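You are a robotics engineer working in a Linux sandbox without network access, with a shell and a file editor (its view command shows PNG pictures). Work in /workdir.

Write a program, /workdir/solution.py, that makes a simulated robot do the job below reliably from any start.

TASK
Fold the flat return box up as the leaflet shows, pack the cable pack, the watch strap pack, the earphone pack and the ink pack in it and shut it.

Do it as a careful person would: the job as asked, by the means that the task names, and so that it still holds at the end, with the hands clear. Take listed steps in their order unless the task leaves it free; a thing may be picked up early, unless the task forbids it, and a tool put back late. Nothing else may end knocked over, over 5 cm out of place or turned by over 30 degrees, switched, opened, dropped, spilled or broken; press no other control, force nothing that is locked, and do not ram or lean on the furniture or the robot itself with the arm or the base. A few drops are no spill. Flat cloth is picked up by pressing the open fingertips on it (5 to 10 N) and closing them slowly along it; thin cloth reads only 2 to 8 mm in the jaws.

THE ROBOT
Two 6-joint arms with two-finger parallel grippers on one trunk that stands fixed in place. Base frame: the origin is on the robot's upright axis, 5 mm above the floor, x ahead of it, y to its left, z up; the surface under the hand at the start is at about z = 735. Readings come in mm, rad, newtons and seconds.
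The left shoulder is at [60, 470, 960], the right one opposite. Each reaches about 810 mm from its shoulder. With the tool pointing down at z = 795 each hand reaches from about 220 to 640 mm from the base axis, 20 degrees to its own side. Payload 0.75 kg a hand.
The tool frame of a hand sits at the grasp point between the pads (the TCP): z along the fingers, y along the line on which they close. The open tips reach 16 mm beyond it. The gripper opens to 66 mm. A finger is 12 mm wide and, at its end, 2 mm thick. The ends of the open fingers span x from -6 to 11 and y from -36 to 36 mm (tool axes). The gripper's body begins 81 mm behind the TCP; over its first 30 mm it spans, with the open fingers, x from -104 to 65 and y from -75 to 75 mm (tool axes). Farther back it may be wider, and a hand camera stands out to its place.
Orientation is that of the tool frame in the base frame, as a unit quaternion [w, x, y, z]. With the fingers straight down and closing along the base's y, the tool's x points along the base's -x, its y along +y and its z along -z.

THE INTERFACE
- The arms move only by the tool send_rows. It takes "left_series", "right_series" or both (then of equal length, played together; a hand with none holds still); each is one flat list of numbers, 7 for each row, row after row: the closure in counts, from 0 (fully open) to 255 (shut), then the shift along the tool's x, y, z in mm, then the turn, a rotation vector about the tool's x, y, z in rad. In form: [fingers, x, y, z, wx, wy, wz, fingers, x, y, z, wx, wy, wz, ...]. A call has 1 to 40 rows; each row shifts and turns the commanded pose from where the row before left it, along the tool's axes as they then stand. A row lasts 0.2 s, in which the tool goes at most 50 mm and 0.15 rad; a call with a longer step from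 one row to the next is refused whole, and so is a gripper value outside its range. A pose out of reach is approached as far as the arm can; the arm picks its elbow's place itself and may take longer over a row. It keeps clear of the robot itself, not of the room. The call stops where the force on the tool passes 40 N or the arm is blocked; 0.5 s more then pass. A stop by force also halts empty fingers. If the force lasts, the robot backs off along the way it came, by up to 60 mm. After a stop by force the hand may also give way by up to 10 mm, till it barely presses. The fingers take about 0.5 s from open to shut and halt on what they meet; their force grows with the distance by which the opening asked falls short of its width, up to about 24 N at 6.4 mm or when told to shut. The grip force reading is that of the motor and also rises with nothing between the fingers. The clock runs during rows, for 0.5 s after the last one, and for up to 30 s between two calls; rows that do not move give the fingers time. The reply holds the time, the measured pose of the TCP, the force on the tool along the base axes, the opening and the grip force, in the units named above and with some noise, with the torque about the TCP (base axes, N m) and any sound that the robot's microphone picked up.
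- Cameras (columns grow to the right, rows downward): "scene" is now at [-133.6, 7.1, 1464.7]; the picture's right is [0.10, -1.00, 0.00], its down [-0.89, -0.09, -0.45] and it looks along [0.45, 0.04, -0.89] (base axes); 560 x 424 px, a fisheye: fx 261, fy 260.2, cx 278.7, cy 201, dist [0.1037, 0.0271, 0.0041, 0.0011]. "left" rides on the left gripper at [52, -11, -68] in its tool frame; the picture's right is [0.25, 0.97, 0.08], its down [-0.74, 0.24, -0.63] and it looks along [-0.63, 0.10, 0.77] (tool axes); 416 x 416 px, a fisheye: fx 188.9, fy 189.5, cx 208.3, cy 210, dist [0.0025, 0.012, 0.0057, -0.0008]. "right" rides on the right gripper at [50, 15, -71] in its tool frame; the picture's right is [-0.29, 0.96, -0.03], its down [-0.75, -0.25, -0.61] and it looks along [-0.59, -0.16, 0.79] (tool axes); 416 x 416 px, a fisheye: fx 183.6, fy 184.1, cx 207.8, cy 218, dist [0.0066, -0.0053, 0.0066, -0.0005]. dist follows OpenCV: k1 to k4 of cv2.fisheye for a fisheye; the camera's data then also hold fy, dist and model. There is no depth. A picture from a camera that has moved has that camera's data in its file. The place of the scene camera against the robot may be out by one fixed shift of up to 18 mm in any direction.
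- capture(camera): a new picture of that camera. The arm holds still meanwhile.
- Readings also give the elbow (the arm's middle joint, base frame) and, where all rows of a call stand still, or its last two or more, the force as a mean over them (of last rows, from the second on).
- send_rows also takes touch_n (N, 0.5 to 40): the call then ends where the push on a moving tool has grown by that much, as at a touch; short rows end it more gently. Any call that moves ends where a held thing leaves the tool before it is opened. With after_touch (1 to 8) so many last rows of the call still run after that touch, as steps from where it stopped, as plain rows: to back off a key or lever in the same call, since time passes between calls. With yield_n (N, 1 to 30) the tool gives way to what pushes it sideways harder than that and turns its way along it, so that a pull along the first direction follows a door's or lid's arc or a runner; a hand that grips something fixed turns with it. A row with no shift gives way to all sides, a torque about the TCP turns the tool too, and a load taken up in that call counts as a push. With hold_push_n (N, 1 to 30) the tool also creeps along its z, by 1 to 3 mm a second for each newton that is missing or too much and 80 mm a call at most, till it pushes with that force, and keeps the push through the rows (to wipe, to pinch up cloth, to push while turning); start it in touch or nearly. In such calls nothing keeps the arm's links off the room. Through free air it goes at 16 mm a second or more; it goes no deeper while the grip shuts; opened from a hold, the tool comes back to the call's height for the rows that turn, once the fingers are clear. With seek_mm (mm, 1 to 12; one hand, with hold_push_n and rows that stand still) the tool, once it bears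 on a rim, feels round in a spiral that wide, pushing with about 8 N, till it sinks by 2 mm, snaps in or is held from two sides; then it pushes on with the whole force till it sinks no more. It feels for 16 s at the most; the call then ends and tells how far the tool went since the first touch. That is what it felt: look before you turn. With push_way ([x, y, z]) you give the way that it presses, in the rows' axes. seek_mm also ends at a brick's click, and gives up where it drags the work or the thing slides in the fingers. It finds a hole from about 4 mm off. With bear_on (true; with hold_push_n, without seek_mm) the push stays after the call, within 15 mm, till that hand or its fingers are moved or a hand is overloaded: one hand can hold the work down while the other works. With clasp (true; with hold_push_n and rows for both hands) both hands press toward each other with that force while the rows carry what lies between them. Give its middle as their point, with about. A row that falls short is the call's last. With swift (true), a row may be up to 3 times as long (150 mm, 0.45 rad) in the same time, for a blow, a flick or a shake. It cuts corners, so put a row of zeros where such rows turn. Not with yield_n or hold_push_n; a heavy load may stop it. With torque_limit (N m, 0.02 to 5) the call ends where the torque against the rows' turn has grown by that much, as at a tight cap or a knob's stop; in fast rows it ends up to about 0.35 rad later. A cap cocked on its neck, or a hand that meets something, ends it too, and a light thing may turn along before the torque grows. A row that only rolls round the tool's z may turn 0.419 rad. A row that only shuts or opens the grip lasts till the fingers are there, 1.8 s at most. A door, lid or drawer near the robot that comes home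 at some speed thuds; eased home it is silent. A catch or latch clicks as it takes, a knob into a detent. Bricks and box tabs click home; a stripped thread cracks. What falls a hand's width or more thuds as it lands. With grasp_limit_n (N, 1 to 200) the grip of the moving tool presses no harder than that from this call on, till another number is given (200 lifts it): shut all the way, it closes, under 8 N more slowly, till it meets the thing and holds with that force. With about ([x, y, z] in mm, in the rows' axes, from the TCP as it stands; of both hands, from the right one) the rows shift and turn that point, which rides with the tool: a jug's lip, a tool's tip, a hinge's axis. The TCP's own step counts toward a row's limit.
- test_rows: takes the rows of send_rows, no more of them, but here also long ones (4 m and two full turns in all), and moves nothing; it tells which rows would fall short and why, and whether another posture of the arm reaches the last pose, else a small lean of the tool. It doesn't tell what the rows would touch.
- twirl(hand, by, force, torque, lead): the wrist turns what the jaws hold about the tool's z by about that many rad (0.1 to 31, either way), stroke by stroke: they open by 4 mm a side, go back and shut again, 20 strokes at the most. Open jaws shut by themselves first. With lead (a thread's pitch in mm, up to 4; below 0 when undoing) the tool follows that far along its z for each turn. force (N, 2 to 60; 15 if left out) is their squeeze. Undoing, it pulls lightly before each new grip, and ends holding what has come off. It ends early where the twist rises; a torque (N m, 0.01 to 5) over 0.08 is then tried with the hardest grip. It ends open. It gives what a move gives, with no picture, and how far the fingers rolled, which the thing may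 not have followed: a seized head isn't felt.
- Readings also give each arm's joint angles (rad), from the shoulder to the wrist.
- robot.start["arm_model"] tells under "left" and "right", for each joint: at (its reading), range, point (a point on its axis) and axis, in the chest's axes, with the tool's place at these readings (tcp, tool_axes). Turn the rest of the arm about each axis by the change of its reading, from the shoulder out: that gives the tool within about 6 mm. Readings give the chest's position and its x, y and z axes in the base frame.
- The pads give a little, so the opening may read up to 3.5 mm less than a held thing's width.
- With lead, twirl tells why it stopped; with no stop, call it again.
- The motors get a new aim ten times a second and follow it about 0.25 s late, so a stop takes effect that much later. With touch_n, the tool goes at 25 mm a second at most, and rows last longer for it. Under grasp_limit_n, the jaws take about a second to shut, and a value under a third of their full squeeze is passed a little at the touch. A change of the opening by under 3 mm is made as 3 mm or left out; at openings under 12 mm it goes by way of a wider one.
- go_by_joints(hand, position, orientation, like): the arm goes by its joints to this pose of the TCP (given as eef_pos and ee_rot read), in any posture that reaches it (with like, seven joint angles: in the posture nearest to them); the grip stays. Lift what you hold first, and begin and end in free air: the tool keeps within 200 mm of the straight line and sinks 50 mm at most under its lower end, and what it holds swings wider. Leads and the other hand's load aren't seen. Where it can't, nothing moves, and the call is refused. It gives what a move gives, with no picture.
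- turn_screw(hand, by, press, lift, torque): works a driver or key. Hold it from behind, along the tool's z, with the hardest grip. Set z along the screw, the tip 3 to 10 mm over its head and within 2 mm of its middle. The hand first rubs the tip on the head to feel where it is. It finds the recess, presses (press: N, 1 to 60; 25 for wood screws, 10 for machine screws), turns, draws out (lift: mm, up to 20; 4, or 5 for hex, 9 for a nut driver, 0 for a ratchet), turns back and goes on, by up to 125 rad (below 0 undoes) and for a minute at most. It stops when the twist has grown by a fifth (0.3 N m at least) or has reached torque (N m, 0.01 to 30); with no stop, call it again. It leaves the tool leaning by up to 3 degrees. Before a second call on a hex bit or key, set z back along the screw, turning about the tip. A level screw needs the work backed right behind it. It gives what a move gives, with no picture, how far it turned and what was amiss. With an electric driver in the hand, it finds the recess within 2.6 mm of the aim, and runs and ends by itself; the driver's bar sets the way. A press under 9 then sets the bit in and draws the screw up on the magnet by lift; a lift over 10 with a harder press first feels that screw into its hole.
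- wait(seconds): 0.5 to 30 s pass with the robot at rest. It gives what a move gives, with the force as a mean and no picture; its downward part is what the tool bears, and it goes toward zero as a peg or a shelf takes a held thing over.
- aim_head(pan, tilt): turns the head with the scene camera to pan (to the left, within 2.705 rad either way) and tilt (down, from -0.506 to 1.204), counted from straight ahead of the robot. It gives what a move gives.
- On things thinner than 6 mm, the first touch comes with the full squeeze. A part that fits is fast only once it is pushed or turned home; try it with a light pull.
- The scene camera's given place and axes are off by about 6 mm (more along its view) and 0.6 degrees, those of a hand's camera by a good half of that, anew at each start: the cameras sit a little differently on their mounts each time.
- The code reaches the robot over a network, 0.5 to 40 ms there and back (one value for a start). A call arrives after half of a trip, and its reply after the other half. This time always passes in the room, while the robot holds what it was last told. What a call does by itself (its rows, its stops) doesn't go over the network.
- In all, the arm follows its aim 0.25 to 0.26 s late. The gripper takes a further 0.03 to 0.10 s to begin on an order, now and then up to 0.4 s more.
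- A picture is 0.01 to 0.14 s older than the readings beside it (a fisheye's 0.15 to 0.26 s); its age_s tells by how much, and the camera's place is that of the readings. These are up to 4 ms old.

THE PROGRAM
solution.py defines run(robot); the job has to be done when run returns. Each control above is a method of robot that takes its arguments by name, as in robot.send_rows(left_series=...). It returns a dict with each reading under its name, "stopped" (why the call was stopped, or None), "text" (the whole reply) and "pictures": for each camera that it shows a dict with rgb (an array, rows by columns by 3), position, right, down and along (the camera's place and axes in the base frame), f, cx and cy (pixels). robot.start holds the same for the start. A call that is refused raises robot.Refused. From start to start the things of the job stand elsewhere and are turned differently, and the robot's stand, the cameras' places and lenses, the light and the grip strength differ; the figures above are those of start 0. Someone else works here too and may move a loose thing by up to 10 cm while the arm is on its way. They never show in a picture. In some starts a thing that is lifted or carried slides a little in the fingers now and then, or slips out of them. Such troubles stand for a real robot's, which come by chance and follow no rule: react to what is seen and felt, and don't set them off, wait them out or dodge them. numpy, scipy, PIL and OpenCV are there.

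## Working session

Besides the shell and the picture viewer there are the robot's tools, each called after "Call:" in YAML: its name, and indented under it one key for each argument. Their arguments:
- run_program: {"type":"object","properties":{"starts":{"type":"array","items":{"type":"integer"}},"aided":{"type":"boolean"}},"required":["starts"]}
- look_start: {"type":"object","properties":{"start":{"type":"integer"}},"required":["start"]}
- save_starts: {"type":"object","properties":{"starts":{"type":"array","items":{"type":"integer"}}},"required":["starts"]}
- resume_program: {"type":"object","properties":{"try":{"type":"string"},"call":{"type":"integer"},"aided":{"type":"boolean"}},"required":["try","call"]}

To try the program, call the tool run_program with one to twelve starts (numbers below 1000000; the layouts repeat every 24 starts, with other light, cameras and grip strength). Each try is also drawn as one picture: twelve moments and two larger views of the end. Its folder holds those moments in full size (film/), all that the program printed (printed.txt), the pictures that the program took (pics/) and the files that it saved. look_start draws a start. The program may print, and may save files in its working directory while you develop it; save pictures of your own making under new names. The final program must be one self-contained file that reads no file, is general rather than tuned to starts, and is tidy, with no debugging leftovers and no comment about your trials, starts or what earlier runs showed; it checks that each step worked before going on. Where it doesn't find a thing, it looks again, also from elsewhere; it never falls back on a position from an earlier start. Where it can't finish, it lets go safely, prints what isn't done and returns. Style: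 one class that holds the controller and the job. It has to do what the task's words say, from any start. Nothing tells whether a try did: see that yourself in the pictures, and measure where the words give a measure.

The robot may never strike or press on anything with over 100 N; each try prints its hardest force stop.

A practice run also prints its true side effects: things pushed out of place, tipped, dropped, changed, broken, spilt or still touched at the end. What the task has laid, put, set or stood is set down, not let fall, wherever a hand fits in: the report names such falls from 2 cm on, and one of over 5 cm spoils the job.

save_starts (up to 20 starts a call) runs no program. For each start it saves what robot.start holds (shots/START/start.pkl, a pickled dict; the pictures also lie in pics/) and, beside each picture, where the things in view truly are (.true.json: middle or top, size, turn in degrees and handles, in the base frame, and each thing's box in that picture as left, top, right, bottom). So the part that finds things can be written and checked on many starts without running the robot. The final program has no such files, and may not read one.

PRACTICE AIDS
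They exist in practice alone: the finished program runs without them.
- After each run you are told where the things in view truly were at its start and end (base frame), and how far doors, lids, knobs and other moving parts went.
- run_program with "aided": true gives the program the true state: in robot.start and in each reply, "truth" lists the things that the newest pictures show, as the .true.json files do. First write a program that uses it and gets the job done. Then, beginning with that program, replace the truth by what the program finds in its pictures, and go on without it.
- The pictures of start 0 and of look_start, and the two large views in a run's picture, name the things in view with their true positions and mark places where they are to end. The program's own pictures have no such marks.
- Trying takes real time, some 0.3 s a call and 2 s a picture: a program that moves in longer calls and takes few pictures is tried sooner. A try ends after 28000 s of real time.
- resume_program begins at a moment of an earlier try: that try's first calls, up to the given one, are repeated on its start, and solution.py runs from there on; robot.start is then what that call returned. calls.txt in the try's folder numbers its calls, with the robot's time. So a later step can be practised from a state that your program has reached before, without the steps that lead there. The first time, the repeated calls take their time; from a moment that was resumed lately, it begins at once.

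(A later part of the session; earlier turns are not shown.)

```bash
cd /workdir && cat src/2_sight.py
```

```text
    # ---------------------------------------------------------------- the box in the pictures

    def trace_outlines(self):
        """Points along each panel's edges, their outward normals, and a map of the flat blank."""
        points, normals, owners, inner = [], [], [], []
        self.flat = np.zeros((len(NAMES), 1200, 600), np.uint8)
        for index, panel in enumerate(PANELS.values()):
            cv2.fillPoly(self.flat[index], [np.int32(np.round((panel.outline + (150, 300)) * 2))], 1)
            for a, b in zip(panel.outline, np.roll(panel.outline, -1, 0)):
                count = int(norm(b - a) / 5) + 1
                points += [vec(*(a + (b - a) * k / count), 0) for k in range(count)]
                normals += [unit(vec(b[1] - a[1], a[0] - b[0], 0))] * count
                owners += [index] * count
                inner += [k > 0 for k in range(count)]
        self.edge, self.outward, self.owner, self.mid_edge = map(np.array, (points, normals, owners, inner))
        self.moved_by = np.eye(len(NAMES), dtype=bool)
        for index, name in enumerate(NAMES[1:], 1):
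            self.moved_by[index] |= self.moved_by[NAMES.index(PANELS[name].parent)]

    @staticmethod
    def frames(state):
        """For each panel, the turn and shift that take it from the flat blank to where it is."""
        turns, shifts = [turn(UP, state[BOX_YAW])], [state[BOX_X:BOX_YAW]]
        for name, slot in FOLD.items():
            parent, hinge, out, _ = PANELS[name]
            fold, index = turn(vec(out[1], -out[0], 0), state[slot]), NAMES.index(parent)
            turns.append(turns[index] @ fold)
            shifts.append(shifts[index] + turns[index] @ (hinge - fold @ hinge))
        return np.array(turns), np.array(shifts)

    def outline(self, state, offset):
        turns, shifts = self.frames(state)
        return np.einsum("nij,nj->ni", turns[self.owner], self.edge + offset) + shifts[self.owner]

    def box_height(self):
        return self.outline(self.state, CARD * UP)[:, 2].max() - self.state[BOX_Z]

    def capture(self, camera):
        """A picture, with its pixels sorted into card, table and neither."""
        picture = dict(self.call("capture", camera=camera)["pictures"][camera], camera=camera)
        left, _, right = np.linalg.svd(np.c_[picture["right"], picture["down"], picture["along"]])
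        picture["mount"] = np.array(picture["position"]), left @ right
        if camera != SCENE:
            picture["joints"] = self.joints(camera)
            tip, axes = self.chain(camera, picture["joints"])[:2]
            picture["mount"] = axes.T @ (picture["position"] - tip), axes.T @ left @ right
        return self.sort_pixels(picture)

    def sort_pixels(self, picture):
        """Card is warmer than the table; a camera's first picture of the flat blank shows by how much."""
        red, green, blue = cv2.split(cv2.GaussianBlur(picture["rgb"].astype(np.float32), (0, 0), .7) + 3)
        warmth, yellow = np.log(red / green), np.log(green / blue)
        if picture["camera"] not in self.hues:
            pixels = self.pixels(picture, self.origin() + grid(220, 8), self.state)
            warm, gold, light = (sample(image, pixels) for image in (warmth, yellow, green))
            lit = light > .6 * np.percentile(light, 90)
            card = warm > np.percentile(warm[lit], (8, 92)) @ (.2, .8)
            table = warm < np.percentile(warm[lit], (8, 92)) @ (.7, .3)
            self.hues[picture["camera"]] = [np.median(v) for v in (warm[lit & table], warm[lit & card], gold[lit & card])]
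        table_warmth, card_warmth, card_yellow = self.hues[picture["camera"]]
        share = (warmth - table_warmth) / (card_warmth - table_warmth)
        light = np.median(np.append(green[(share < .33) & (green > 55)], 100))
        picture["table"] = np.float32((share < .33) & (green > .33 * light))
        picture["card"] = np.float32((share > .75) & (share < 1.6) & (yellow > card_yellow - .12) & (red > 22))
        picture["tableness"] = (green - red * np.exp(-card_warmth)) / (light * (1 - np.exp(table_warmth - card_warmth)))
        picture.update(warmth=warmth - card_warmth, yellow=yellow - card_yellow, light=green / light)
        return picture

    def camera(self, picture, state):
        """Where a picture was truly taken from, and the camera's axes."""
        errors = state[SLOTS[picture["camera"]]]
        place, axes = picture["mount"][0] + errors[-6:-3], rotation(errors[-3:]) @ picture["mount"][1]
        if picture["camera"] == SCENE:
            return place, axes
        tip, tool_axes = self.forward(picture["camera"], picture["joints"], errors)
        return tip + tool_axes @ place, tool_axes @ axes

    def pixels(self, picture, points, state):
        place, axes = self.camera(picture, state)
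        return project(picture, (points - place) @ axes)

    def silhouette(self, picture, state):
        corners = np.int32(8 * self.pixels(picture, self.outline(state, CARD / 2 * UP), state).clip(-2000, 2000))
        mask = np.zeros(picture["card"].shape, np.uint8)
        for index in range(len(NAMES)):
            cv2.fillPoly(mask, [corners[self.owner == index]], 1, shift=3)
        return mask

    def overlap(self, pictures, state):
        """Card less table under the box's silhouette; a pixel of the scene covers more than one of a hand."""
        return sum((picture["card"] - picture["table"])[self.silhouette(picture, state) > 0].sum()
                   / (4 if picture["camera"] == SCENE else 12) for picture in pictures)

    def hidden(self, place, points, state):
        """Whether the sight lines through some points meet the box."""
        hit = np.zeros(len(points), bool)
        for flat, axes, shift in zip(self.flat, *self.frames(state)):
            eye, rays = (place - shift) @ axes, (points - place) @ axes
            for level in (0, CARD / 2, CARD):
                reach = (level - eye[2]) / (rays[:, 2] + 1e-9)
                x, y = np.int32(np.clip((eye[:2] + rays[:, :2] * reach[:, None] + (150, 300)) * 2 + .5, 0, (599, 1199))).T
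                hit |= (flat[y, x] > 0) & (reach > 0)
        return hit

    def contour(self, picture, state):
        """The edge points on the silhouette: their panels, places, pixels, outward ways and slopes."""
        place, axes = self.camera(picture, state)
        turns = self.frames(state)[0][self.owner]
        middle = self.outline(state, CARD / 2 * UP)
        outward = np.einsum("nij,nj->ni", turns, self.outward)
        across = unit(np.cross(np.cross(turns[:, :, 2], outward), middle - place))
        across *= np.sign(np.sum(across * outward, 1))[:, None]
        points = middle + CARD / 2 * turns[:, :, 2] * np.sign(np.sum(across * turns[:, :, 2], 1))[:, None]
        pixel_size = norm(points - place)[:, None] / picture["f"]
        keep = self.mid_edge & (unit(points - place) @ axes[:, 2] > .35)
        for clearance in (.7 + 0 * pixel_size, 3 * pixel_size):
            keep[keep] = ~self.hidden(place, (points + across * clearance)[keep], state)
        points, across = points[keep], across[keep]
        pixels = project(picture, (points - place) @ axes)
        along = project(picture, (points + np.cross(across, unit(points - place)) - place) @ axes) - pixels
        ways = unit(along[:, ::-1] * (1, -1))
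        scale = np.sum((project(picture, (points + across - place) @ axes) - pixels) * ways, 1)[:, None]
        return self.owner[keep], points, pixels, ways * np.sign(scale), across * np.abs(scale)

    @staticmethod
    def find_edges(picture, pixels, ways, reach):
        """How far out from each pixel card gives way to table, and where it does so at all."""
        offsets = np.arange(-reach - 2.5, reach + 2.6, .5)
        lines = pixels[:, None] + offsets[:, None] * ways[:, None]
        card, table, level = (sample(picture[kind], lines) for kind in ("card", "table", "tableness"))
        rise = (level[:, 7:-3] - level[:, 3:-7]) * (card[:, :-10] > .5) * (table[:, 10:] > .5)
        best = np.argmax(rise / (1 + (offsets[5:-5] / reach) ** 2), 1)
        rows = np.arange(len(pixels))
        weights = np.diff(level[rows[:, None], best[:, None] + np.arange(11)]).clip(1e-4) ** 2
        return offsets[best] + weights @ (np.arange(10) / 2 + .25) / weights.sum(1), rise[rows, best] > .12

    def sightings(self, picture, state, reach):
        """Misses of the silhouette in pixels, and their slopes by the state and by the camera's pose."""
        owners, points, pixels, ways, slopes = self.contour(picture, state)
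        misses, found = self.find_edges(picture, pixels, ways, reach)
        owners, points, slopes = owners[found], points[found], slopes[found]
        place, axes = self.camera(picture, state)
        by_camera = -np.c_[slopes, np.cross(points - place, slopes)]
        by_state = np.zeros((len(points), len(state)))
        for slot in range(len(state))[SLOTS[picture["camera"]]]:
            new_place, new_axes = self.camera(picture, state + 1e-5 * np.eye(len(state))[slot])
            by_state[:, slot] = by_camera @ np.r_[new_place - place, rotation_vector(new_axes @ axes.T)] / 1e-5
        by_state[:, BOX_X:BOX_YAW] = slopes
        for index, (panel, axes, shift) in enumerate(zip(PANELS.values(), *self.frames(state))):
            axis = axes @ np.cross(panel.out, UP) if panel.parent else UP
            swing = np.cross(points - shift - axes @ panel.hinge, slopes) @ np.radians(axis)
            by_state[:, BOX_YAW + index] = swing * self.moved_by[owners, index]
        return misses[found], by_state, by_camera * [.3, .3, .3, .0015, .0015, .0015]

    def refine(self, pictures, state):
        """An iterated Kalman update by the silhouette's edges; each picture's pose may be off a little."""
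        size, extra = len(state), 6 * len(pictures)
        prior = np.eye(size + extra)
        prior[:size, :size] = np.linalg.inv(self.doubt)
        for reach in (12, 8, 5, 3, 3):
            misses, slopes = [], []
            for index, picture in enumerate(pictures):
                miss, by_state, by_pose = self.sightings(picture, state, reach)
                misses.append(miss)
                slopes.append(np.c_[by_state, np.kron(np.eye(len(pictures))[index], by_pose)])
            misses, slopes = np.concatenate(misses), np.concatenate(slopes)
            pull = prior @ np.r_[self.state - state, np.zeros(extra)]
            step = np.zeros(size + extra)
            for tolerance in .5 + .4 * reach * .65 ** np.arange(9):
                weighted = slopes.T / (1 + ((misses - slopes @ step) / tolerance) ** 2) ** 2 / .8 ** 2
                step = np.linalg.solve(prior + weighted @ slopes, pull + weighted @ misses)
            state = state + step[:size]
        return state, np.linalg.inv(prior + weighted @ slopes)[:size, :size]

    def agreement(self, pictures, state):
        """How many points of the silhouette the pictures confirm, and how many they contradict."""
        confirmed = contradicted = 0
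        for picture in pictures:
            pixels, ways = self.contour(picture, state)[2:4]
            misses, found = self.find_edges(picture, pixels, ways, 3)
            confirmed += np.sum(found & (np.abs(misses) < 1.5))
            inside, outside = pixels - 3 * ways, pixels + 3 * ways
            covered = sample(np.float32(self.silhouette(picture, state)), pixels - 5 * ways) > .9
            contradicted += np.sum(covered & (sample(picture["table"], inside) > .5)
                                   | (sample(picture["card"], outside) > .5))
        return confirmed, contradicted

    def search(self, picture):
        """The place and turn, anywhere on the table, at which the box fits a picture best."""
        places = vec(*TABLE, self.state[BOX_Z]) + grid(520, 5)
        evidence = sample(picture["card"] - picture["table"], self.pixels(picture, places, self.state))
        around = self.pixels(picture, self.origin() + grid(320, 5), self.state)
        found = []
        for yaw in range(-268, 92, 4):
            state = self.state.copy()
            state[BOX_YAW] = yaw
            shadow = sample(np.float32(self.silhouette(picture, state)), around)
            fit = cv2.filter2D(evidence, -1, shadow, borderType=cv2.BORDER_CONSTANT)
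            state[BOX_X:BOX_YAW] = places.reshape(-1, 3)[fit.argmax()]
            found.append((fit.max(), state))
        return max(found, key=lambda pair: pair[0])[1]

    def update(self, pictures, guesses, spreads):
        """Fits the estimate to pictures from some guesses, and keeps the best fit if the pictures bear it out."""
        fits = [self.refine(pictures, climb(lambda trial: self.overlap(pictures, trial), guess, spreads)) for guess in guesses]
        scores = [np.dot(self.agreement(pictures, state), (1, -3)) - 3 * rank for rank, (state, _) in enumerate(fits)]
        if max(scores) >= 25:
            self.state, self.doubt = fits[np.argmax(scores)]
        return max(scores) >= 25

    def viewpoint(self, station, heading, pitch, bank=0):
        """The aim that puts a hand's camera at a station; at a pitch of 45 its free view is straight down."""
        ahead, left = vec(cos(heading), sin(heading), 0), vec(-sin(heading), cos(heading), 0)
        axes = leaning(left, ahead * pitch + left * bank)
        return Aim(station - axes @ CAMERA, axes, WIDE)

    def within_reach(self, hand, point, radius):
        out = (point - self.shoulder[hand]) * (1, 1, 0)
        return point - unit(out) * max(0, norm(out) - radius)

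    def overlook(self, hand, target, distance):
        """Moves a hand, as little as may be, to where its camera looks down on a target."""
        def score(aim):
            return min(.12, self.ease(hand, [aim])) - .02 * norm(self.inverse(hand, aim) - self.wanted[hand])

        stations = {heading: target + distance * vec(-.3 * cos(heading), -.3 * sin(heading), 1) for heading in range(0, 360, 15)}
        aims = [self.viewpoint(self.within_reach(hand, station, 560), heading, 25) for heading, station in stations.items()]
        self.play({hand: self.travel(hand, max(aims, key=score))})

    def find_box(self):
        self.call("aim_head", pan=-.3, tilt=1.0)
        self.park(*HANDS)
        self.state[BOX_X:BOX_Z] = TABLE
        for _ in range(3):
            picture = self.capture(SCENE)
            self.state = self.search(picture)
            if self.update([picture], [self.state], DRIFT):
                return
        raise RuntimeError("the flat box isn't to be seen")

    def calibrate(self, hand):
        """Finds an arm's errors from pictures of the flat blank in many postures."""
        under = self.within_reach(hand, self.place(20 * EY), 430 if hand == RIGHT else 520)
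        outline = self.outline(self.state, ZERO)
        aims = []
        for heading in range(0, 360, 10):
            station = under + (215 + 25 * cos(13 * heading)) * UP
            aim = self.viewpoint(station, heading, 18 + 20 * sin(11 * heading), 22 * cos(7 * heading))
            in_view = unit(outline - station) @ aim.axes @ vec(-sin(45), 0, cos(45)) > cos(48)
            if in_view.mean() > .5 and self.ease(hand, [aim]) > .07:
                aims.append(aim)
        require(len(aims) >= 4, f"the {hand} camera gets no view of the box")
        aims.sort(key=lambda aim: self.inverse(hand, aim)[5])
        fitted = 0
        for index in np.unique(np.linspace(0, len(aims) - 1, 10).round().astype(int)):
            self.play({hand: self.travel(hand, aims[index])})
            fitted += self.update([self.capture(hand)], [self.state], DRIFT)
        require(fitted >= 4, f"the {hand} camera doesn't find the box")
        self.park(hand)
        self.update([self.capture(SCENE)], [self.state], {})

    def scan(self, pictures, state, names):
        """The state with each of some folds at the angle, of all that it can have, that fits best."""
        state = climb(lambda trial: self.overlap(pictures, trial), state, DRIFT)
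        for slot in [FOLD[name] for name in names if name != "wall top"]:
            trials = [state + change * np.eye(len(state))[slot] for change in range(-136, 137, 8)
                      if -50 < state[slot] + change < 125]
            state = max(trials, key=lambda trial: self.overlap(pictures, trial) - norm(trial - state) / 8)
        return state

    def glance(self, *cameras):
        """Finds the box's place anew without moving a hand."""
        for slot, spread in DRIFT.items():
            self.doubt[slot, slot] += spread ** 2
        return self.update([self.capture(camera) for camera in cameras], [self.state], DRIFT)

    def survey(self, folds=(), focus=ZERO):
        """Finds the box and its folds anew; `folds` holds the angles expected of those just worked on."""
        spreads, before = dict(DRIFT), self.state.copy()
        for name, angle in dict(folds).items():
            self.state[FOLD[name]], spreads[FOLD[name]] = angle, 2 if name == "wall top" else 12
        for slot in (*DRIFT, *FOLD.values()):
            self.doubt[slot, slot] += spreads.get(slot, 1.5 if abs(self.state[slot]) > 5 else .3) ** 2
        for attempt in range(3):
            self.overlook(RIGHT, self.place(focus), 150 + max(45, self.box_height()) + 60 * attempt)
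            pictures = [self.capture(RIGHT)]
            guesses = [self.state, before, self.scan(pictures, self.state, folds)] if folds else [self.state]
            if self.update(pictures, guesses, spreads):
                return
            self.park(RIGHT)
            pictures.append(self.capture(SCENE))
            spreads.update({slot: 12 for slot in FOLD.values() if attempt})
            for slot in spreads:
                self.doubt[slot, slot] += 30 ** 2
            if self.update(pictures, [self.scan(pictures, self.search(pictures[1]), FOLD if attempt else folds)], spreads):
                return
        raise RuntimeError("the box isn't to be made out")

    # ---------------------------------------------------------------- the tray and the packs in the pictures

    def find_tray(self):
        """The tray as a rectangle: the one along which the table darkens most."""
        def contrast(inside, outside):
            inside, outside = (sample(shade, self.pixels(picture, points, self.state)) for points in (inside, outside))
            return 300 * (outside - inside).mean(-1)

        self.park(*HANDS)
        picture = self.capture(SCENE)
        shade = np.log(picture["light"].clip(.45, .95))
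        places = vec(400, 60, 0) + grid(240, 12)[8:-8].reshape(-1, 1, 3)
        found = []
        for yaw in range(0, 180, 5):
            tray = vec(0, 0, self.state[BOX_Z] + TRAY_HEIGHT / 2, yaw, *TRAY)
            scores = contrast(places + border(tray, -12), places + border(tray, 14))
            tray[:3] += places[scores.argmax(), 0]
            found.append((scores.max(), tray))
        tray = max(found, key=lambda pair: pair[0])[1]
        for margin in (8, 4):
            tray = climb(lambda trial: contrast(border(trial, -margin), border(trial, margin)), tray,
                         {0: 6, 1: 6, 3: 3, 4: 10, 5: 10})
        require(contrast(border(tray, -5), border(tray, 5)) > 50, "the tray isn't to be seen")
        return tray, picture

    @staticmethod
    def coloured(picture, pack):
        """How much of a pack's colour each pixel has."""
        colour = np.dstack([picture["warmth"], picture["yellow"]]) - GREY
        share = colour @ pack.colour / norm(pack.colour) ** 2
        return share * (norm(colour - share[..., None] * pack.colour) < .1 + .22 * share)

    def spot(self, picture, pack, around, reach):
        """Roughly where a pack is: the patch of its size that has most of its colour."""
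        places = vec(*around[:2], self.state[BOX_Z] + 14) + grid(reach + 60, 3)
        share = np.float32(sample(self.coloured(picture, pack), self.pixels(picture, places, self.state)).clip(.3, .8))
        wide = cv2.dilate(cv2.morphologyEx(share, cv2.MORPH_OPEN, np.ones((25, 25))), np.ones((15, 15)))
        patch = (cv2.GaussianBlur(share, (0, 0), 3) - cv2.GaussianBlur(share, (0, 0), 14) - wide)[20:-20, 20:-20]
        return places[20:-20, 20:-20].reshape(-1, 3)[patch.argmax()]

    def footprint(self, picture, pack, around, reach):
        """The pack near a place, as a rectangle: what shows its colour both at its foot and at its top."""
        share = self.coloured(picture, pack)
        places = vec(*around[:2], self.state[BOX_Z]) + grid(reach, 1)
        levels = [self.pixels(picture, places + height * UP, self.state) for height in (4, 19)]
        label = (share > -.15) & (picture["light"] > 1.35)
        strong, whole = (np.min([sample(np.float32(mask), pixels) for pixels in levels], 0) > .5
                         for mask in (share > .5, cv2.morphologyEx(np.uint8((share > .5) | label), cv2.MORPH_CLOSE, np.ones((5, 5)))))
        found = []
        for contour in cv2.findContours(np.uint8(whole), cv2.RETR_EXTERNAL, cv2.CHAIN_APPROX_NONE)[0]:
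            inside = cv2.morphologyEx(cv2.fillPoly(np.zeros(whole.shape, np.uint8), [contour], 1), cv2.MORPH_OPEN, np.ones((3, 3)))
            if np.sum(strong * inside) > 40:
                (x, y), size, yaw = cv2.minAreaRect(np.float32(places[inside > 0][:, :2]))
                found.append(vec(x, y, self.state[BOX_Z], yaw + 90 * (size[0] > size[1]), *sorted(size)))
        found = [block for block in found if norm(block[4:] - pack.size) < 22]
        return min(found, key=lambda block: norm(block[4:] - pack.size), default=None)
```

```bash
cd /workdir && cat src/3_folding.py src/4_packing.py src/5_job.py
```

```text
    # ---------------------------------------------------------------- ways to handle card

    def let_go(self, hand):
        """Stops pushing, opens a little and draws the fingers back."""
        self.go(hand, Aim(*self.pose(hand), min(WIDE, self.gap(hand) + 16)), rest=1, grasp_limit_n=200, pressing=True)
        self.go(hand, self.shifted(hand, 5 * UP - 50 * self.aim[hand].axes[:, 2]), pressing=True)

    def bend(self, name, least, usual, step, tries=3, others=()):
        """Repeats a step, more boldly each time, until a fold is seen to rest at `least` or more.

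        The step leaves this fold at about `usual`, and `others` holds further folds that it changes.
        """
        for attempt in range(tries):
            if self.fold(name) >= least:
                return
            expected = {name: usual, **dict(others)}
            try:
                step(attempt)
            except (RuntimeError, self.robot.Refused) as trouble:
                print(f"{name}: {trouble}")
                self.let_go(RIGHT)
                expected = {panel: self.fold(panel) for panel in expected}
            self.survey(expected, PANELS[name].hinge * (0, .5, 0))
        require(self.fold(name) >= least - 4, f"the {name} doesn't stay folded")

    def lean_away(self, point, lean):
        """Tool axes in the box frame with which the left hand leans out of the right hand's way."""
        def ease(axes):
            return self.ease(LEFT, [self.at(point + height * UP, axes) for height in (0, 60)])

        ways = [vec(cos(angle), sin(angle), 0) @ self.heading() for angle in (90, 80, 70)]
        return max([leaning(sign * way, lean * way) for way in ways for sign in (1, -1)], key=ease)

    def hold_down(self, point, lean, push):
        """The shut left hand pins the box to the table."""
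        self.park(RIGHT)
        axes = self.lean_away(point, lean)
        self.fly(LEFT, self.at(point + 10 * UP, axes), height=95)
        self.go(LEFT, self.at(point, axes), self.at(point, axes, force=-push * UP), step=4)

    def haul(self, grasp, site):
        """The aims that slide the box to a site (x, y, yaw), so timed that the lid sweeps clear of the tray."""
        shift, swing = vec(*site[:2], self.state[BOX_Z] + 2) - self.origin(), site[2] - self.state[BOX_YAW]
        return [Aim(self.origin() + shift * np.clip([1.6 * part, 1.6 * part - .6 * (shift[1] > 0), 1], 0, 1)
                    + turn(UP, swing * part) @ (grasp.tip - self.origin()), turn(UP, swing * part) @ grasp.axes, 0)
                for part in np.linspace(0, 1, 11)]

    def slide(self, site):
        """Takes the box to a site by the wall that the right hand holds."""
        aims = self.haul(self.aim[RIGHT], site)
        self.go(RIGHT, *aims, aims[-1]._replace(tip=aims[-1].tip - 3 * UP, force=-3 * UP), step=15, holding=1)
        self.state[[BOX_X, BOX_Y, BOX_YAW]] = site

    def carry(self, site, *walls):
        """Brings the box to a site by the handiest of some walls, given as points to grip."""
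        for _ in range(4):
            if norm(self.origin()[:2] - site[:2]) < 14 and abs(self.state[BOX_YAW] - site[2]) < 7:
                return
            stage = (*site[:2], self.state[BOX_YAW] + np.clip(site[2] - self.state[BOX_YAW], -125, 125))
            grasps = [self.at(wall, leaning(sign * wall * (1, 1, 0)), 32) for wall in walls for sign in (1, -1)]
            grasp = max(grasps, key=lambda aim: self.ease(RIGHT, self.haul(aim, stage)))
            try:
                self.fly(RIGHT, grasp, *self.haul(grasp, stage))
                require(self.grip(RIGHT, 0) > 1, "the wall isn't in the fingers")
                self.slide(stage)
                self.grip(RIGHT, 30)
            except (RuntimeError, self.robot.Refused) as trouble:
                print(f"moving the box: {trouble}")
                self.let_go(RIGHT)
            self.survey()
        require(norm(self.origin()[:2] - site[:2]) < 30, "the box can't be moved")

    def pinch_up(self, hinge, out, length):
        """Starts a flat panel: one finger pins the card just behind the hinge, the other rolls the panel up by its edge."""
        def pinned(lean, push, gap, ask=None, shift=ZERO):
            return self.at(foot + shift, leaning(out, lean * out), gap, -1, ask, -push * (UP + .1 * out))

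        span, foot = length + 3.5, hinge - 3.5 * out + CARD * UP
        self.fly(RIGHT, pinned(1.5, 0, span + 13, shift=4 * UP - 6 * out), pinned(-20, 0, span), pinned(-46, 0, span))
        self.play({RIGHT: [pinned(1.5, push, span + 13, shift=-6 * out) for push in (0, 6, 12)]
                   + [pinned(1.5, 12, span + wider, shift=-(3 + wider / 4) * out) for wider in (8, 4, 0, 0)]})
        foot = self.fingertip(RIGHT, -out)
        self.go(RIGHT, pinned(7, 9, span), rest=1)
        level = np.clip(bearing(span, foot[2] - self.fingertip(RIGHT, out)[2]), 1.5, 6)
        self.play({RIGHT: [pinned(level, 22, span, ask) for ask in (span, span, 0, 0)]}, grasp_limit_n=10)
        foot[:2], span = self.fingertip(RIGHT, -out)[:2], self.gap(RIGHT)
        require(span > length - 4, "its edge isn't in the fingers")
        self.play({RIGHT: [pinned(lean, 22, span - 1, 0) for lean in np.linspace(level - 2, -46, 18)]}, holding=span - 12)
        require(self.gap(RIGHT) > span - 12, "it slipped from the fingers")
        self.play({RIGHT: [pinned(-40, 20, span - 1, 0), pinned(-34, 16, span - 1, 0), pinned(-28, 12, span + 4),
                           pinned(-28, 6, span + 4), pinned(-28, 0, span + 4)]})
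        self.grip(RIGHT, span + 4, grasp_limit_n=200)

    def crimp(self, hinge, out, length, start, end, push=20):
        """Overbends a panel that stands at an angle: one finger pins the card, the other closes over the panel."""
        def contact(angle, reach=length):
            return vec(behind + reach * cos(angle) + 1.5 * sin(angle), reach * sin(angle) - 1.5 * cos(angle) - 1.5)

        def lean_for(angle):
            lean = bearing(*contact(angle)) - np.degrees(np.arcsin(min(1, contact(start)[1] / norm(contact(angle)))))
            if start > 55:
                return min(38, max(lean, .6 * (angle - start)), bearing(*contact(angle, .6 * length)) if angle > 100 else 90)
            return lean if angle <= 110 else np.interp(angle, (110, 160), (lean_for(110), 46))

        def closed(angle, force, squeeze, lift=0):
            lean, (x, z) = lean_for(angle), contact(angle)
            gap = x * cos(lean) + z * sin(lean) if angle < 90 + lean else (x * sin(angle) - z * cos(angle)) / sin(angle - lean)
            gap = min(WIDE, gap - min(0, squeeze))
            return self.at(hinge - out * behind + UP * (CARD + lift), leaning(out, -lean * out), gap, -1,
                           gap - max(0, squeeze), -force * UP)

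        behind = min(46, 63 - length * cos(start) - 1.5 * sin(start))
        rest = (.62 if end > 100 else .55) * end - 5
        forth = [closed(angle, push, 2.5) for angle in np.linspace(start, end, int((end - start) / 6) + 2)]
        back = [closed(angle, .8 * push, 1) for angle in np.linspace(end, rest, int((end - rest) / 8) + 1)[1:]]
        self.fly(RIGHT, closed(start, 0, -6, 4), *forth)
        self.play({RIGHT: [closed(start, force, -6) for force in (0, 5, 12, push, push)] + forth})
        if end > 140:
            self.pause(12)
        self.play({RIGHT: back + [closed(rest, 8, -5), closed(rest, 0, -5)]})

    def swing(self, grasp, start, end, rest, opening, seconds=4):
        """Takes a panel by its faces, turns it past where it is to rest, and lets it go there.

        `grasp(angle, gap, back)` is the aim at an angle of the panel, drawn back along the fingers.
        """
        forth = [grasp(angle, 0, 0) for angle in np.linspace(start, end, 12)]
        self.fly(RIGHT, grasp(start, opening, 38), *forth)
        self.go(RIGHT, grasp(start, opening, 0), step=10)
        require(1 < self.grip(RIGHT, 0) < 4, "the card isn't in the fingers")
        self.go(RIGHT, *forth)
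        self.pause(seconds)
        require(self.gap(RIGHT) > 1, "the card slipped from the fingers")
        self.go(RIGHT, *[grasp(angle, 0, 0) for angle in np.linspace(end, rest, 5)])
        self.grip(RIGHT, 28)
        self.go(RIGHT, grasp(rest, 28, 60), step=20)

    # ---------------------------------------------------------------- folding

    def fold_side(self, side):
        name, out = f"{side} side", MIRROR[side] * EX
        panel = out * SIDE_X, out, 45
        self.bend(name, 12, 20, lambda attempt: self.pinch_up(*panel), 6)
        self.bend(name, 34, 43, lambda attempt: self.crimp(*panel, self.fold(name), 86))
        self.bend(name, 58, 72, lambda attempt: self.crimp(*panel, self.fold(name), 135))
        self.bend(name, 82, 88, lambda attempt: self.crimp(*panel, min(70, self.fold(name)), 150 + 6 * attempt),
                  others={f"{side} front ear": -10, f"{side} back ear": -10})

    def drag(self, shift):
        """Draws the flat blank over the table under the open fingertips."""
        start = self.at(vec(0, 40, 2.5), leaning(EY), WIDE)
        end = start._replace(tip=start.tip + shift)
        self.fly(RIGHT, start._replace(tip=start.tip + 8 * UP), end)
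        self.go(RIGHT, start, *[aim._replace(force=5 * unit(shift) - 12 * UP) for aim in (start, end)], end, step=6)
        self.survey()

    def fold_sides(self):
        def handiness(side, shift=ZERO):
            out = MIRROR[side] * EX
            aims = [self.at(out * reach + shift @ self.heading(), leaning(out, out * lean), 54, -1)
                    for reach, lean in ((78, 6), (78, -20), (78, -40), (45, -38))]
            return self.ease(RIGHT, aligned(aims, self.way_round(RIGHT, aims)))

        if max(map(handiness, HANDS)) < .1:
            self.drag(vec(*DRAG_SITE, self.state[BOX_Z]) - self.origin())
        first, second = sorted(HANDS, key=handiness, reverse=True)
        self.fold_side(first)
        self.carry(SIDES_SITE, vec(MIRROR[first] * 87, 0, 25))
        self.fold_side(second)

    def fold_ear(self, side, end):
        def grasp(angle, gap, back):
            wall = self.fold(f"{side} side")
            up, way = rising(wall, out), cos(angle) * ahead + sin(angle) * rising(wall + 90, out)
            point = out * SIDE_X + ahead * EAR_Y + CARD / 2 * UP + up * (30 + back) + way * (40 if end == "front" else 37)
            return self.at(point, tool(-up, np.cross(up, way)), gap)

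        name, out = f"{side} {end} ear", MIRROR[side] * EX
        ahead = PANELS[name].out
        self.bend(name, 83, 89, lambda attempt: self.swing(grasp, self.fold(name), 153 + 7 * attempt, 90, 40, 5))

    def raise_front_wall(self):
        """Slips a finger under the lifted inner wall, takes the front wall behind it by its faces and turns it up."""
        def under(y, z, lean, gap=22):
            return self.at(vec(0, y, z), leaning(-EY, -lean * EY), gap, 1)

        def raised(angle, gap=0, back=0, push=0):
            return self.at(beyond(-EY, (38 + back, angle)), leaning(-EY, (angle - 90) * EY), gap, force=-push * UP)

        deep = [under(-144, 15, 52), under(-142, 25, 62), under(-108, 25, 62), under(-108, 27, 62, 6)]
        forth = [raised(angle, push=3) for angle in (40, 55, 70, 85)]
        self.fly(RIGHT, under(-171, 6, 45, 32), *deep, *forth)
        self.go(RIGHT, under(-166, 3, 45, 32), under(-146, 3, 45, 28), *deep, step=5)
        require(self.grip(RIGHT, 0) > 1, "the card isn't in the fingers")
        self.go(RIGHT, *forth, raised(65), raised(45), step=6)
        self.grip(RIGHT, 28)
        self.go(RIGHT, raised(45, 28, 72), step=15)

    def bend_inner_wall(self):
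        def grasp(angle, gap, back):
            wall, top = self.fold("front wall"), self.fold("front wall") + self.fold("wall top")
            return self.at(beyond(-EY, (WALL, wall), (WALL_TOP, top), (18 + back, top + angle)),
                           leaning(-EY, (top + angle - 90) * EY), gap)

        self.swing(grasp, self.fold("inner wall"), 90, 45, 36, 1)

    def roll_inner_wall(self):
        """One finger backs the front wall while the other rolls the inner wall over the ears and down against it."""
        def straddled(wall, top, inner, push=0, clear=1.5, squeeze=0):
            point = beyond(-EY, (WALL, wall), (WALL_TOP, wall + top), (30, wall + top + inner), (-clear, wall + top + inner + 90))
            rise = max(0, point[2] - 20)
            run = max(point[1] + WALL_Y + (1.5 + 18.5 * cos(wall)) / sin(wall), .84 * rise)
            gap = np.hypot(run, rise)
            return self.at(point, leaning(-EY, -bearing(run, rise) * EY), min(gap, WIDE), -1, gap - squeeze, push * EY)

        start = vec(*map(self.fold, FRONT), 0)
        upright = vec(90, *np.maximum(start[1:3], (8, 54)), 4)
        over = [straddled(*stage) for stage in np.linspace(start, upright, 8)]
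        down = [straddled(*stage, squeeze=2) for stage in np.linspace(upright, (90, 58, 122, 1), 12)]
        near = straddled(*start, clear=10)
        self.fly(RIGHT, near._replace(tip=near.tip - 25 * near.axes[:, 2]), *over, *down)
        self.go(RIGHT, near, *over, step=6, rest=1)
        self.go(RIGHT, *down, step=3)
        require(self.grip(RIGHT, 0) > 6.5, "the walls aren't in the fingers")
        self.go(RIGHT, *[self.at(vec(x, -65.7, z), leaning(EY), 12) for x, z in ((0, 21), (0, 12), (35, 12))], step=4, rest=1)
        require(6.5 < self.grip(RIGHT, 0) < 10.5, "the inner wall doesn't lie against the front wall")
        self.expect(FRONT, (90, 60, 120))

    def press_tabs_home(self):
        """The left hand presses on the double wall while the right eases its grip, so that its tabs snap in."""
        def pressed(x, height, push=0):
            return self.at(vec(x, -63, height), leaning(EX, -45 * EX), force=-push * UP)

        self.fly(LEFT, pressed(-110, 110), pressed(-66, 45))
        self.glance(LEFT, SCENE)
        self.go(LEFT, pressed(-66, 60), step=15)
        self.settle(LEFT)
        self.go(LEFT, pressed(-66, 53), pressed(-66, 51, 10), step=4)
        self.heard = ""
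        for push, squeeze in ((20, 13), (24, 10), (26, 8), (28, 6), (31, 4)):
            self.go(LEFT, pressed(-66, 50, push), pressing=True)
            self.grip(RIGHT, 0, grasp_limit_n=squeeze)
            if "click" in self.heard:
                self.grip(RIGHT, 18)
                self.pause(6)
                break
        self.grip(RIGHT, self.aim[RIGHT].gap, grasp_limit_n=200)
        self.go(LEFT, pressed(-66, 50), pressed(-66, 58), pressed(-110, 80))
        self.park(LEFT)
        self.grip(RIGHT, 30)

    def fold_front(self):
        def lock(attempt):
            if attempt:
                self.park(LEFT)
                self.carry(FRONT_SITE, *sides)
                self.hold_down(vec(-20, 140, 2.5), 42, 16)
                self.survey()
            try:
                self.roll_inner_wall()
                self.park(LEFT)
                self.slide(LATCH_SITE)
                self.press_tabs_home()
            finally:
                self.expect(FRONT, SPRUNG_BACK)

        sides = vec(87, 0, 25), vec(-87, 0, 25)
        self.carry(FRONT_SITE, *sides)
        self.hold_down(vec(-20, 140, 2.5), 42, 16)
        self.survey()
        for side in HANDS:
            self.fold_ear(side, "front")
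        self.bend("inner wall", 8, 16, lambda attempt: self.pinch_up(-117.5 * EY, -EY, 46.5), 6)
        self.bend("front wall", 28, 42, lambda attempt: self.raise_front_wall(), others={"inner wall": 9})
        self.bend("inner wall", 30, 44, lambda attempt: self.bend_inner_wall(), others={"front wall": 42})
        self.bend("front wall", 83, 90, lock, others={"wall top": 80, "inner wall": 100})

    def raise_back_wall(self, end):
        """Tips the box by its front wall onto its back wall, which stays flat on the table with the lid."""
        def tipped(angle, gap=0, push=0):
            tilt = turn(EX, -angle)
            return self.at(beyond(EY) + tilt @ (vec(0, -65.7, 14) - beyond(EY)), tilt @ leaning(EY), gap, force=-push * UP)

        forth = [tipped(angle, 0, 2) for angle in np.linspace(0, end, 9)]
        self.fly(RIGHT, tipped(0, 36), *forth)
        require(self.grip(RIGHT, 0) > 6, "the front wall isn't in the fingers")
        self.go(RIGHT, *forth, step=12, holding=4)
        self.pause(8)
        self.go(RIGHT, *map(tipped, np.linspace(end, 0, 9)), step=14, holding=4)
        self.grip(RIGHT, 30)

    def fold_wing(self, side):
        """Bends a wing up in the fingers, then squeezes it flat onto the lid so that it springs back square."""
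        def frame(reach):
            wall, lid = self.fold("back wall"), self.fold("lid")
            return lid_point(wall, lid, reach) + out * LID_X, rising(wall + lid), rising(wall + lid + 90)

        def grasp(angle, gap, back):
            hinge, up, inward = frame(94)
            way = out * cos(angle) + inward * sin(angle)
            fingers = up * cos(12) + way * sin(12)
            return self.at(hinge + 25 * way + back * fingers, tool(-fingers, np.cross(up, way)), gap)

        def squeezed(angle, sunk=0, back=0, ask=None):
            hinge, up, inward = frame(91)
            lean = 45
            for _ in range(5):
                under = vec(-22, -1.5 - 6 * cos(lean))
                span = vec(30 * cos(angle) + 1.5 * sin(angle) + 6 * sin(lean), 30 * sin(angle) - 1.5 * cos(angle) - 6 * cos(lean)) - under
                lean = min(90, bearing(*span))
            return self.at(hinge + out * under[0] + inward * (under[1] - sunk) + up * back,
                           tool(-up, out * cos(lean) + inward * sin(lean)), norm(span), -1, ask)

        def squeeze(attempt):
            forth = [squeezed(angle, -5) for angle in np.linspace(45, 175, 10)]
            self.fly(RIGHT, squeezed(30, 8, 85), *forth)
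            self.go(RIGHT, squeezed(30, 8), step=15)
            self.go(RIGHT, *forth, squeezed(175, -5, ask=0), step=5, rest=3 + 15 * attempt)
            self.go(RIGHT, *map(squeezed, range(160, 59, -20)), squeezed(50, 8), step=6)
            self.go(RIGHT, squeezed(50, 8, 90), step=20)

        name, out = f"{side} wing", MIRROR[side] * EX
        self.bend(name, 40, 60, lambda attempt: self.swing(grasp, self.fold(name), 118, 66, 46))
        self.bend(name, 83, 90, squeeze)

    def fold_flap(self):
        """The flap has to keep some spring, for only its rub on the front wall keeps the lid shut."""
        def grasp(angle, gap, back):
            wall, lid = np.interp(angle, (70, 125), (self.fold("back wall"), 25)), self.fold("lid")
            way = rising(wall + lid + angle)
            return self.at(lid_point(wall, lid, LID) + (20 + back) * way, tool(-way, np.cross(EX, way)), gap)

        self.bend("flap", 55, 70, lambda attempt: self.swing(grasp, self.fold("flap"), 125, 70, 50))

    def fold_back(self):
        front = vec(0, -65.7, 48)
        self.carry(BACK_SITE, vec(0, -65.7, 25))
        self.hold_down(front, 45, 16)
        self.survey()
        for side in HANDS:
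            self.fold_ear(side, "back")
        self.park(LEFT)
        self.bend("back wall", 30, 39, lambda attempt: self.raise_back_wall(86))
        self.hold_down(front, 45, 16)
        self.survey(focus=100 * EY)
        for side in HANDS:
            self.fold_wing(side)
        self.fold_flap()
        self.park(LEFT)

    # ---------------------------------------------------------------- packing

    def move_tray(self, goal, tolerance):
        """The left hand slides the tray by its rim until its middle is at a goal."""
        for attempt in range(4):
            tray, picture = self.find_tray()
            shift = vec(*goal[:2], tray[2]) - tray[:3]
            if norm(shift) < tolerance:
                return tray
            require(attempt < 3, "the tray can't be moved")
            packs = np.array([self.spot(picture, pack, tray, 130) for pack in PACKS])
            swing = turn(UP, np.clip(wrap(goal[3] - tray[3], 180), -40, 40))
            options = []
            for point, outside in zip(border(tray, -3), np.repeat([turn(UP, tray[3] + 90 * k) @ EX for k in range(4)], 9, 0)):
                grasp = Aim(vec(*point[:2], self.state[BOX_Z] + TRAY_FLOOR + 2), leaning(outside), 30)
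                aims = [grasp, Aim(tray[:3] + shift + swing @ (grasp.tip - tray[:3]), swing @ grasp.axes, 0)]
                options.append((min(55, norm(packs - point).min()) - .2 * norm(np.cross(point - tray[:3], unit(shift)))
                                + 400 * min(.08, self.ease(LEFT, aligned(aims, self.way_round(LEFT, aims)))), aims))
            grasp, end = max(options, key=lambda option: option[0])[1]
            self.fly(LEFT, grasp._replace(tip=grasp.tip + 22 * UP), end)
            self.go(LEFT, grasp, step=6, pressing=True)
            if self.grip(LEFT, 0) > .8:
                self.go(LEFT, end, step=10, holding=.8, pressing=True)
            self.let_go(LEFT)

    def make_room(self, tray):
        """Slides the tray out of the box's way, to where the left hand reaches all of it."""
        corners = border(tray, 0, (-.5,))
        shift = vec(min(0, max(325 - tray[0], 470 - corners[:, 0].max())), max(0, RELAY[1] + 42 - corners[:, 1].min()))
        if shift[1] > 5 or norm(corners[:, :2] - self.shoulder[LEFT][:2]).max() > 615:
            self.move_tray(tray + np.r_[shift, np.zeros(4)], 8)

    # ---------------------------------------------------------------- the job

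    def prepare(self):
        self.find_box()
        for hand in HANDS:
            self.calibrate(hand)
        self.tray = self.find_tray()[0]
        self.make_room(self.tray)
        self.park(LEFT)
        self.survey()
```

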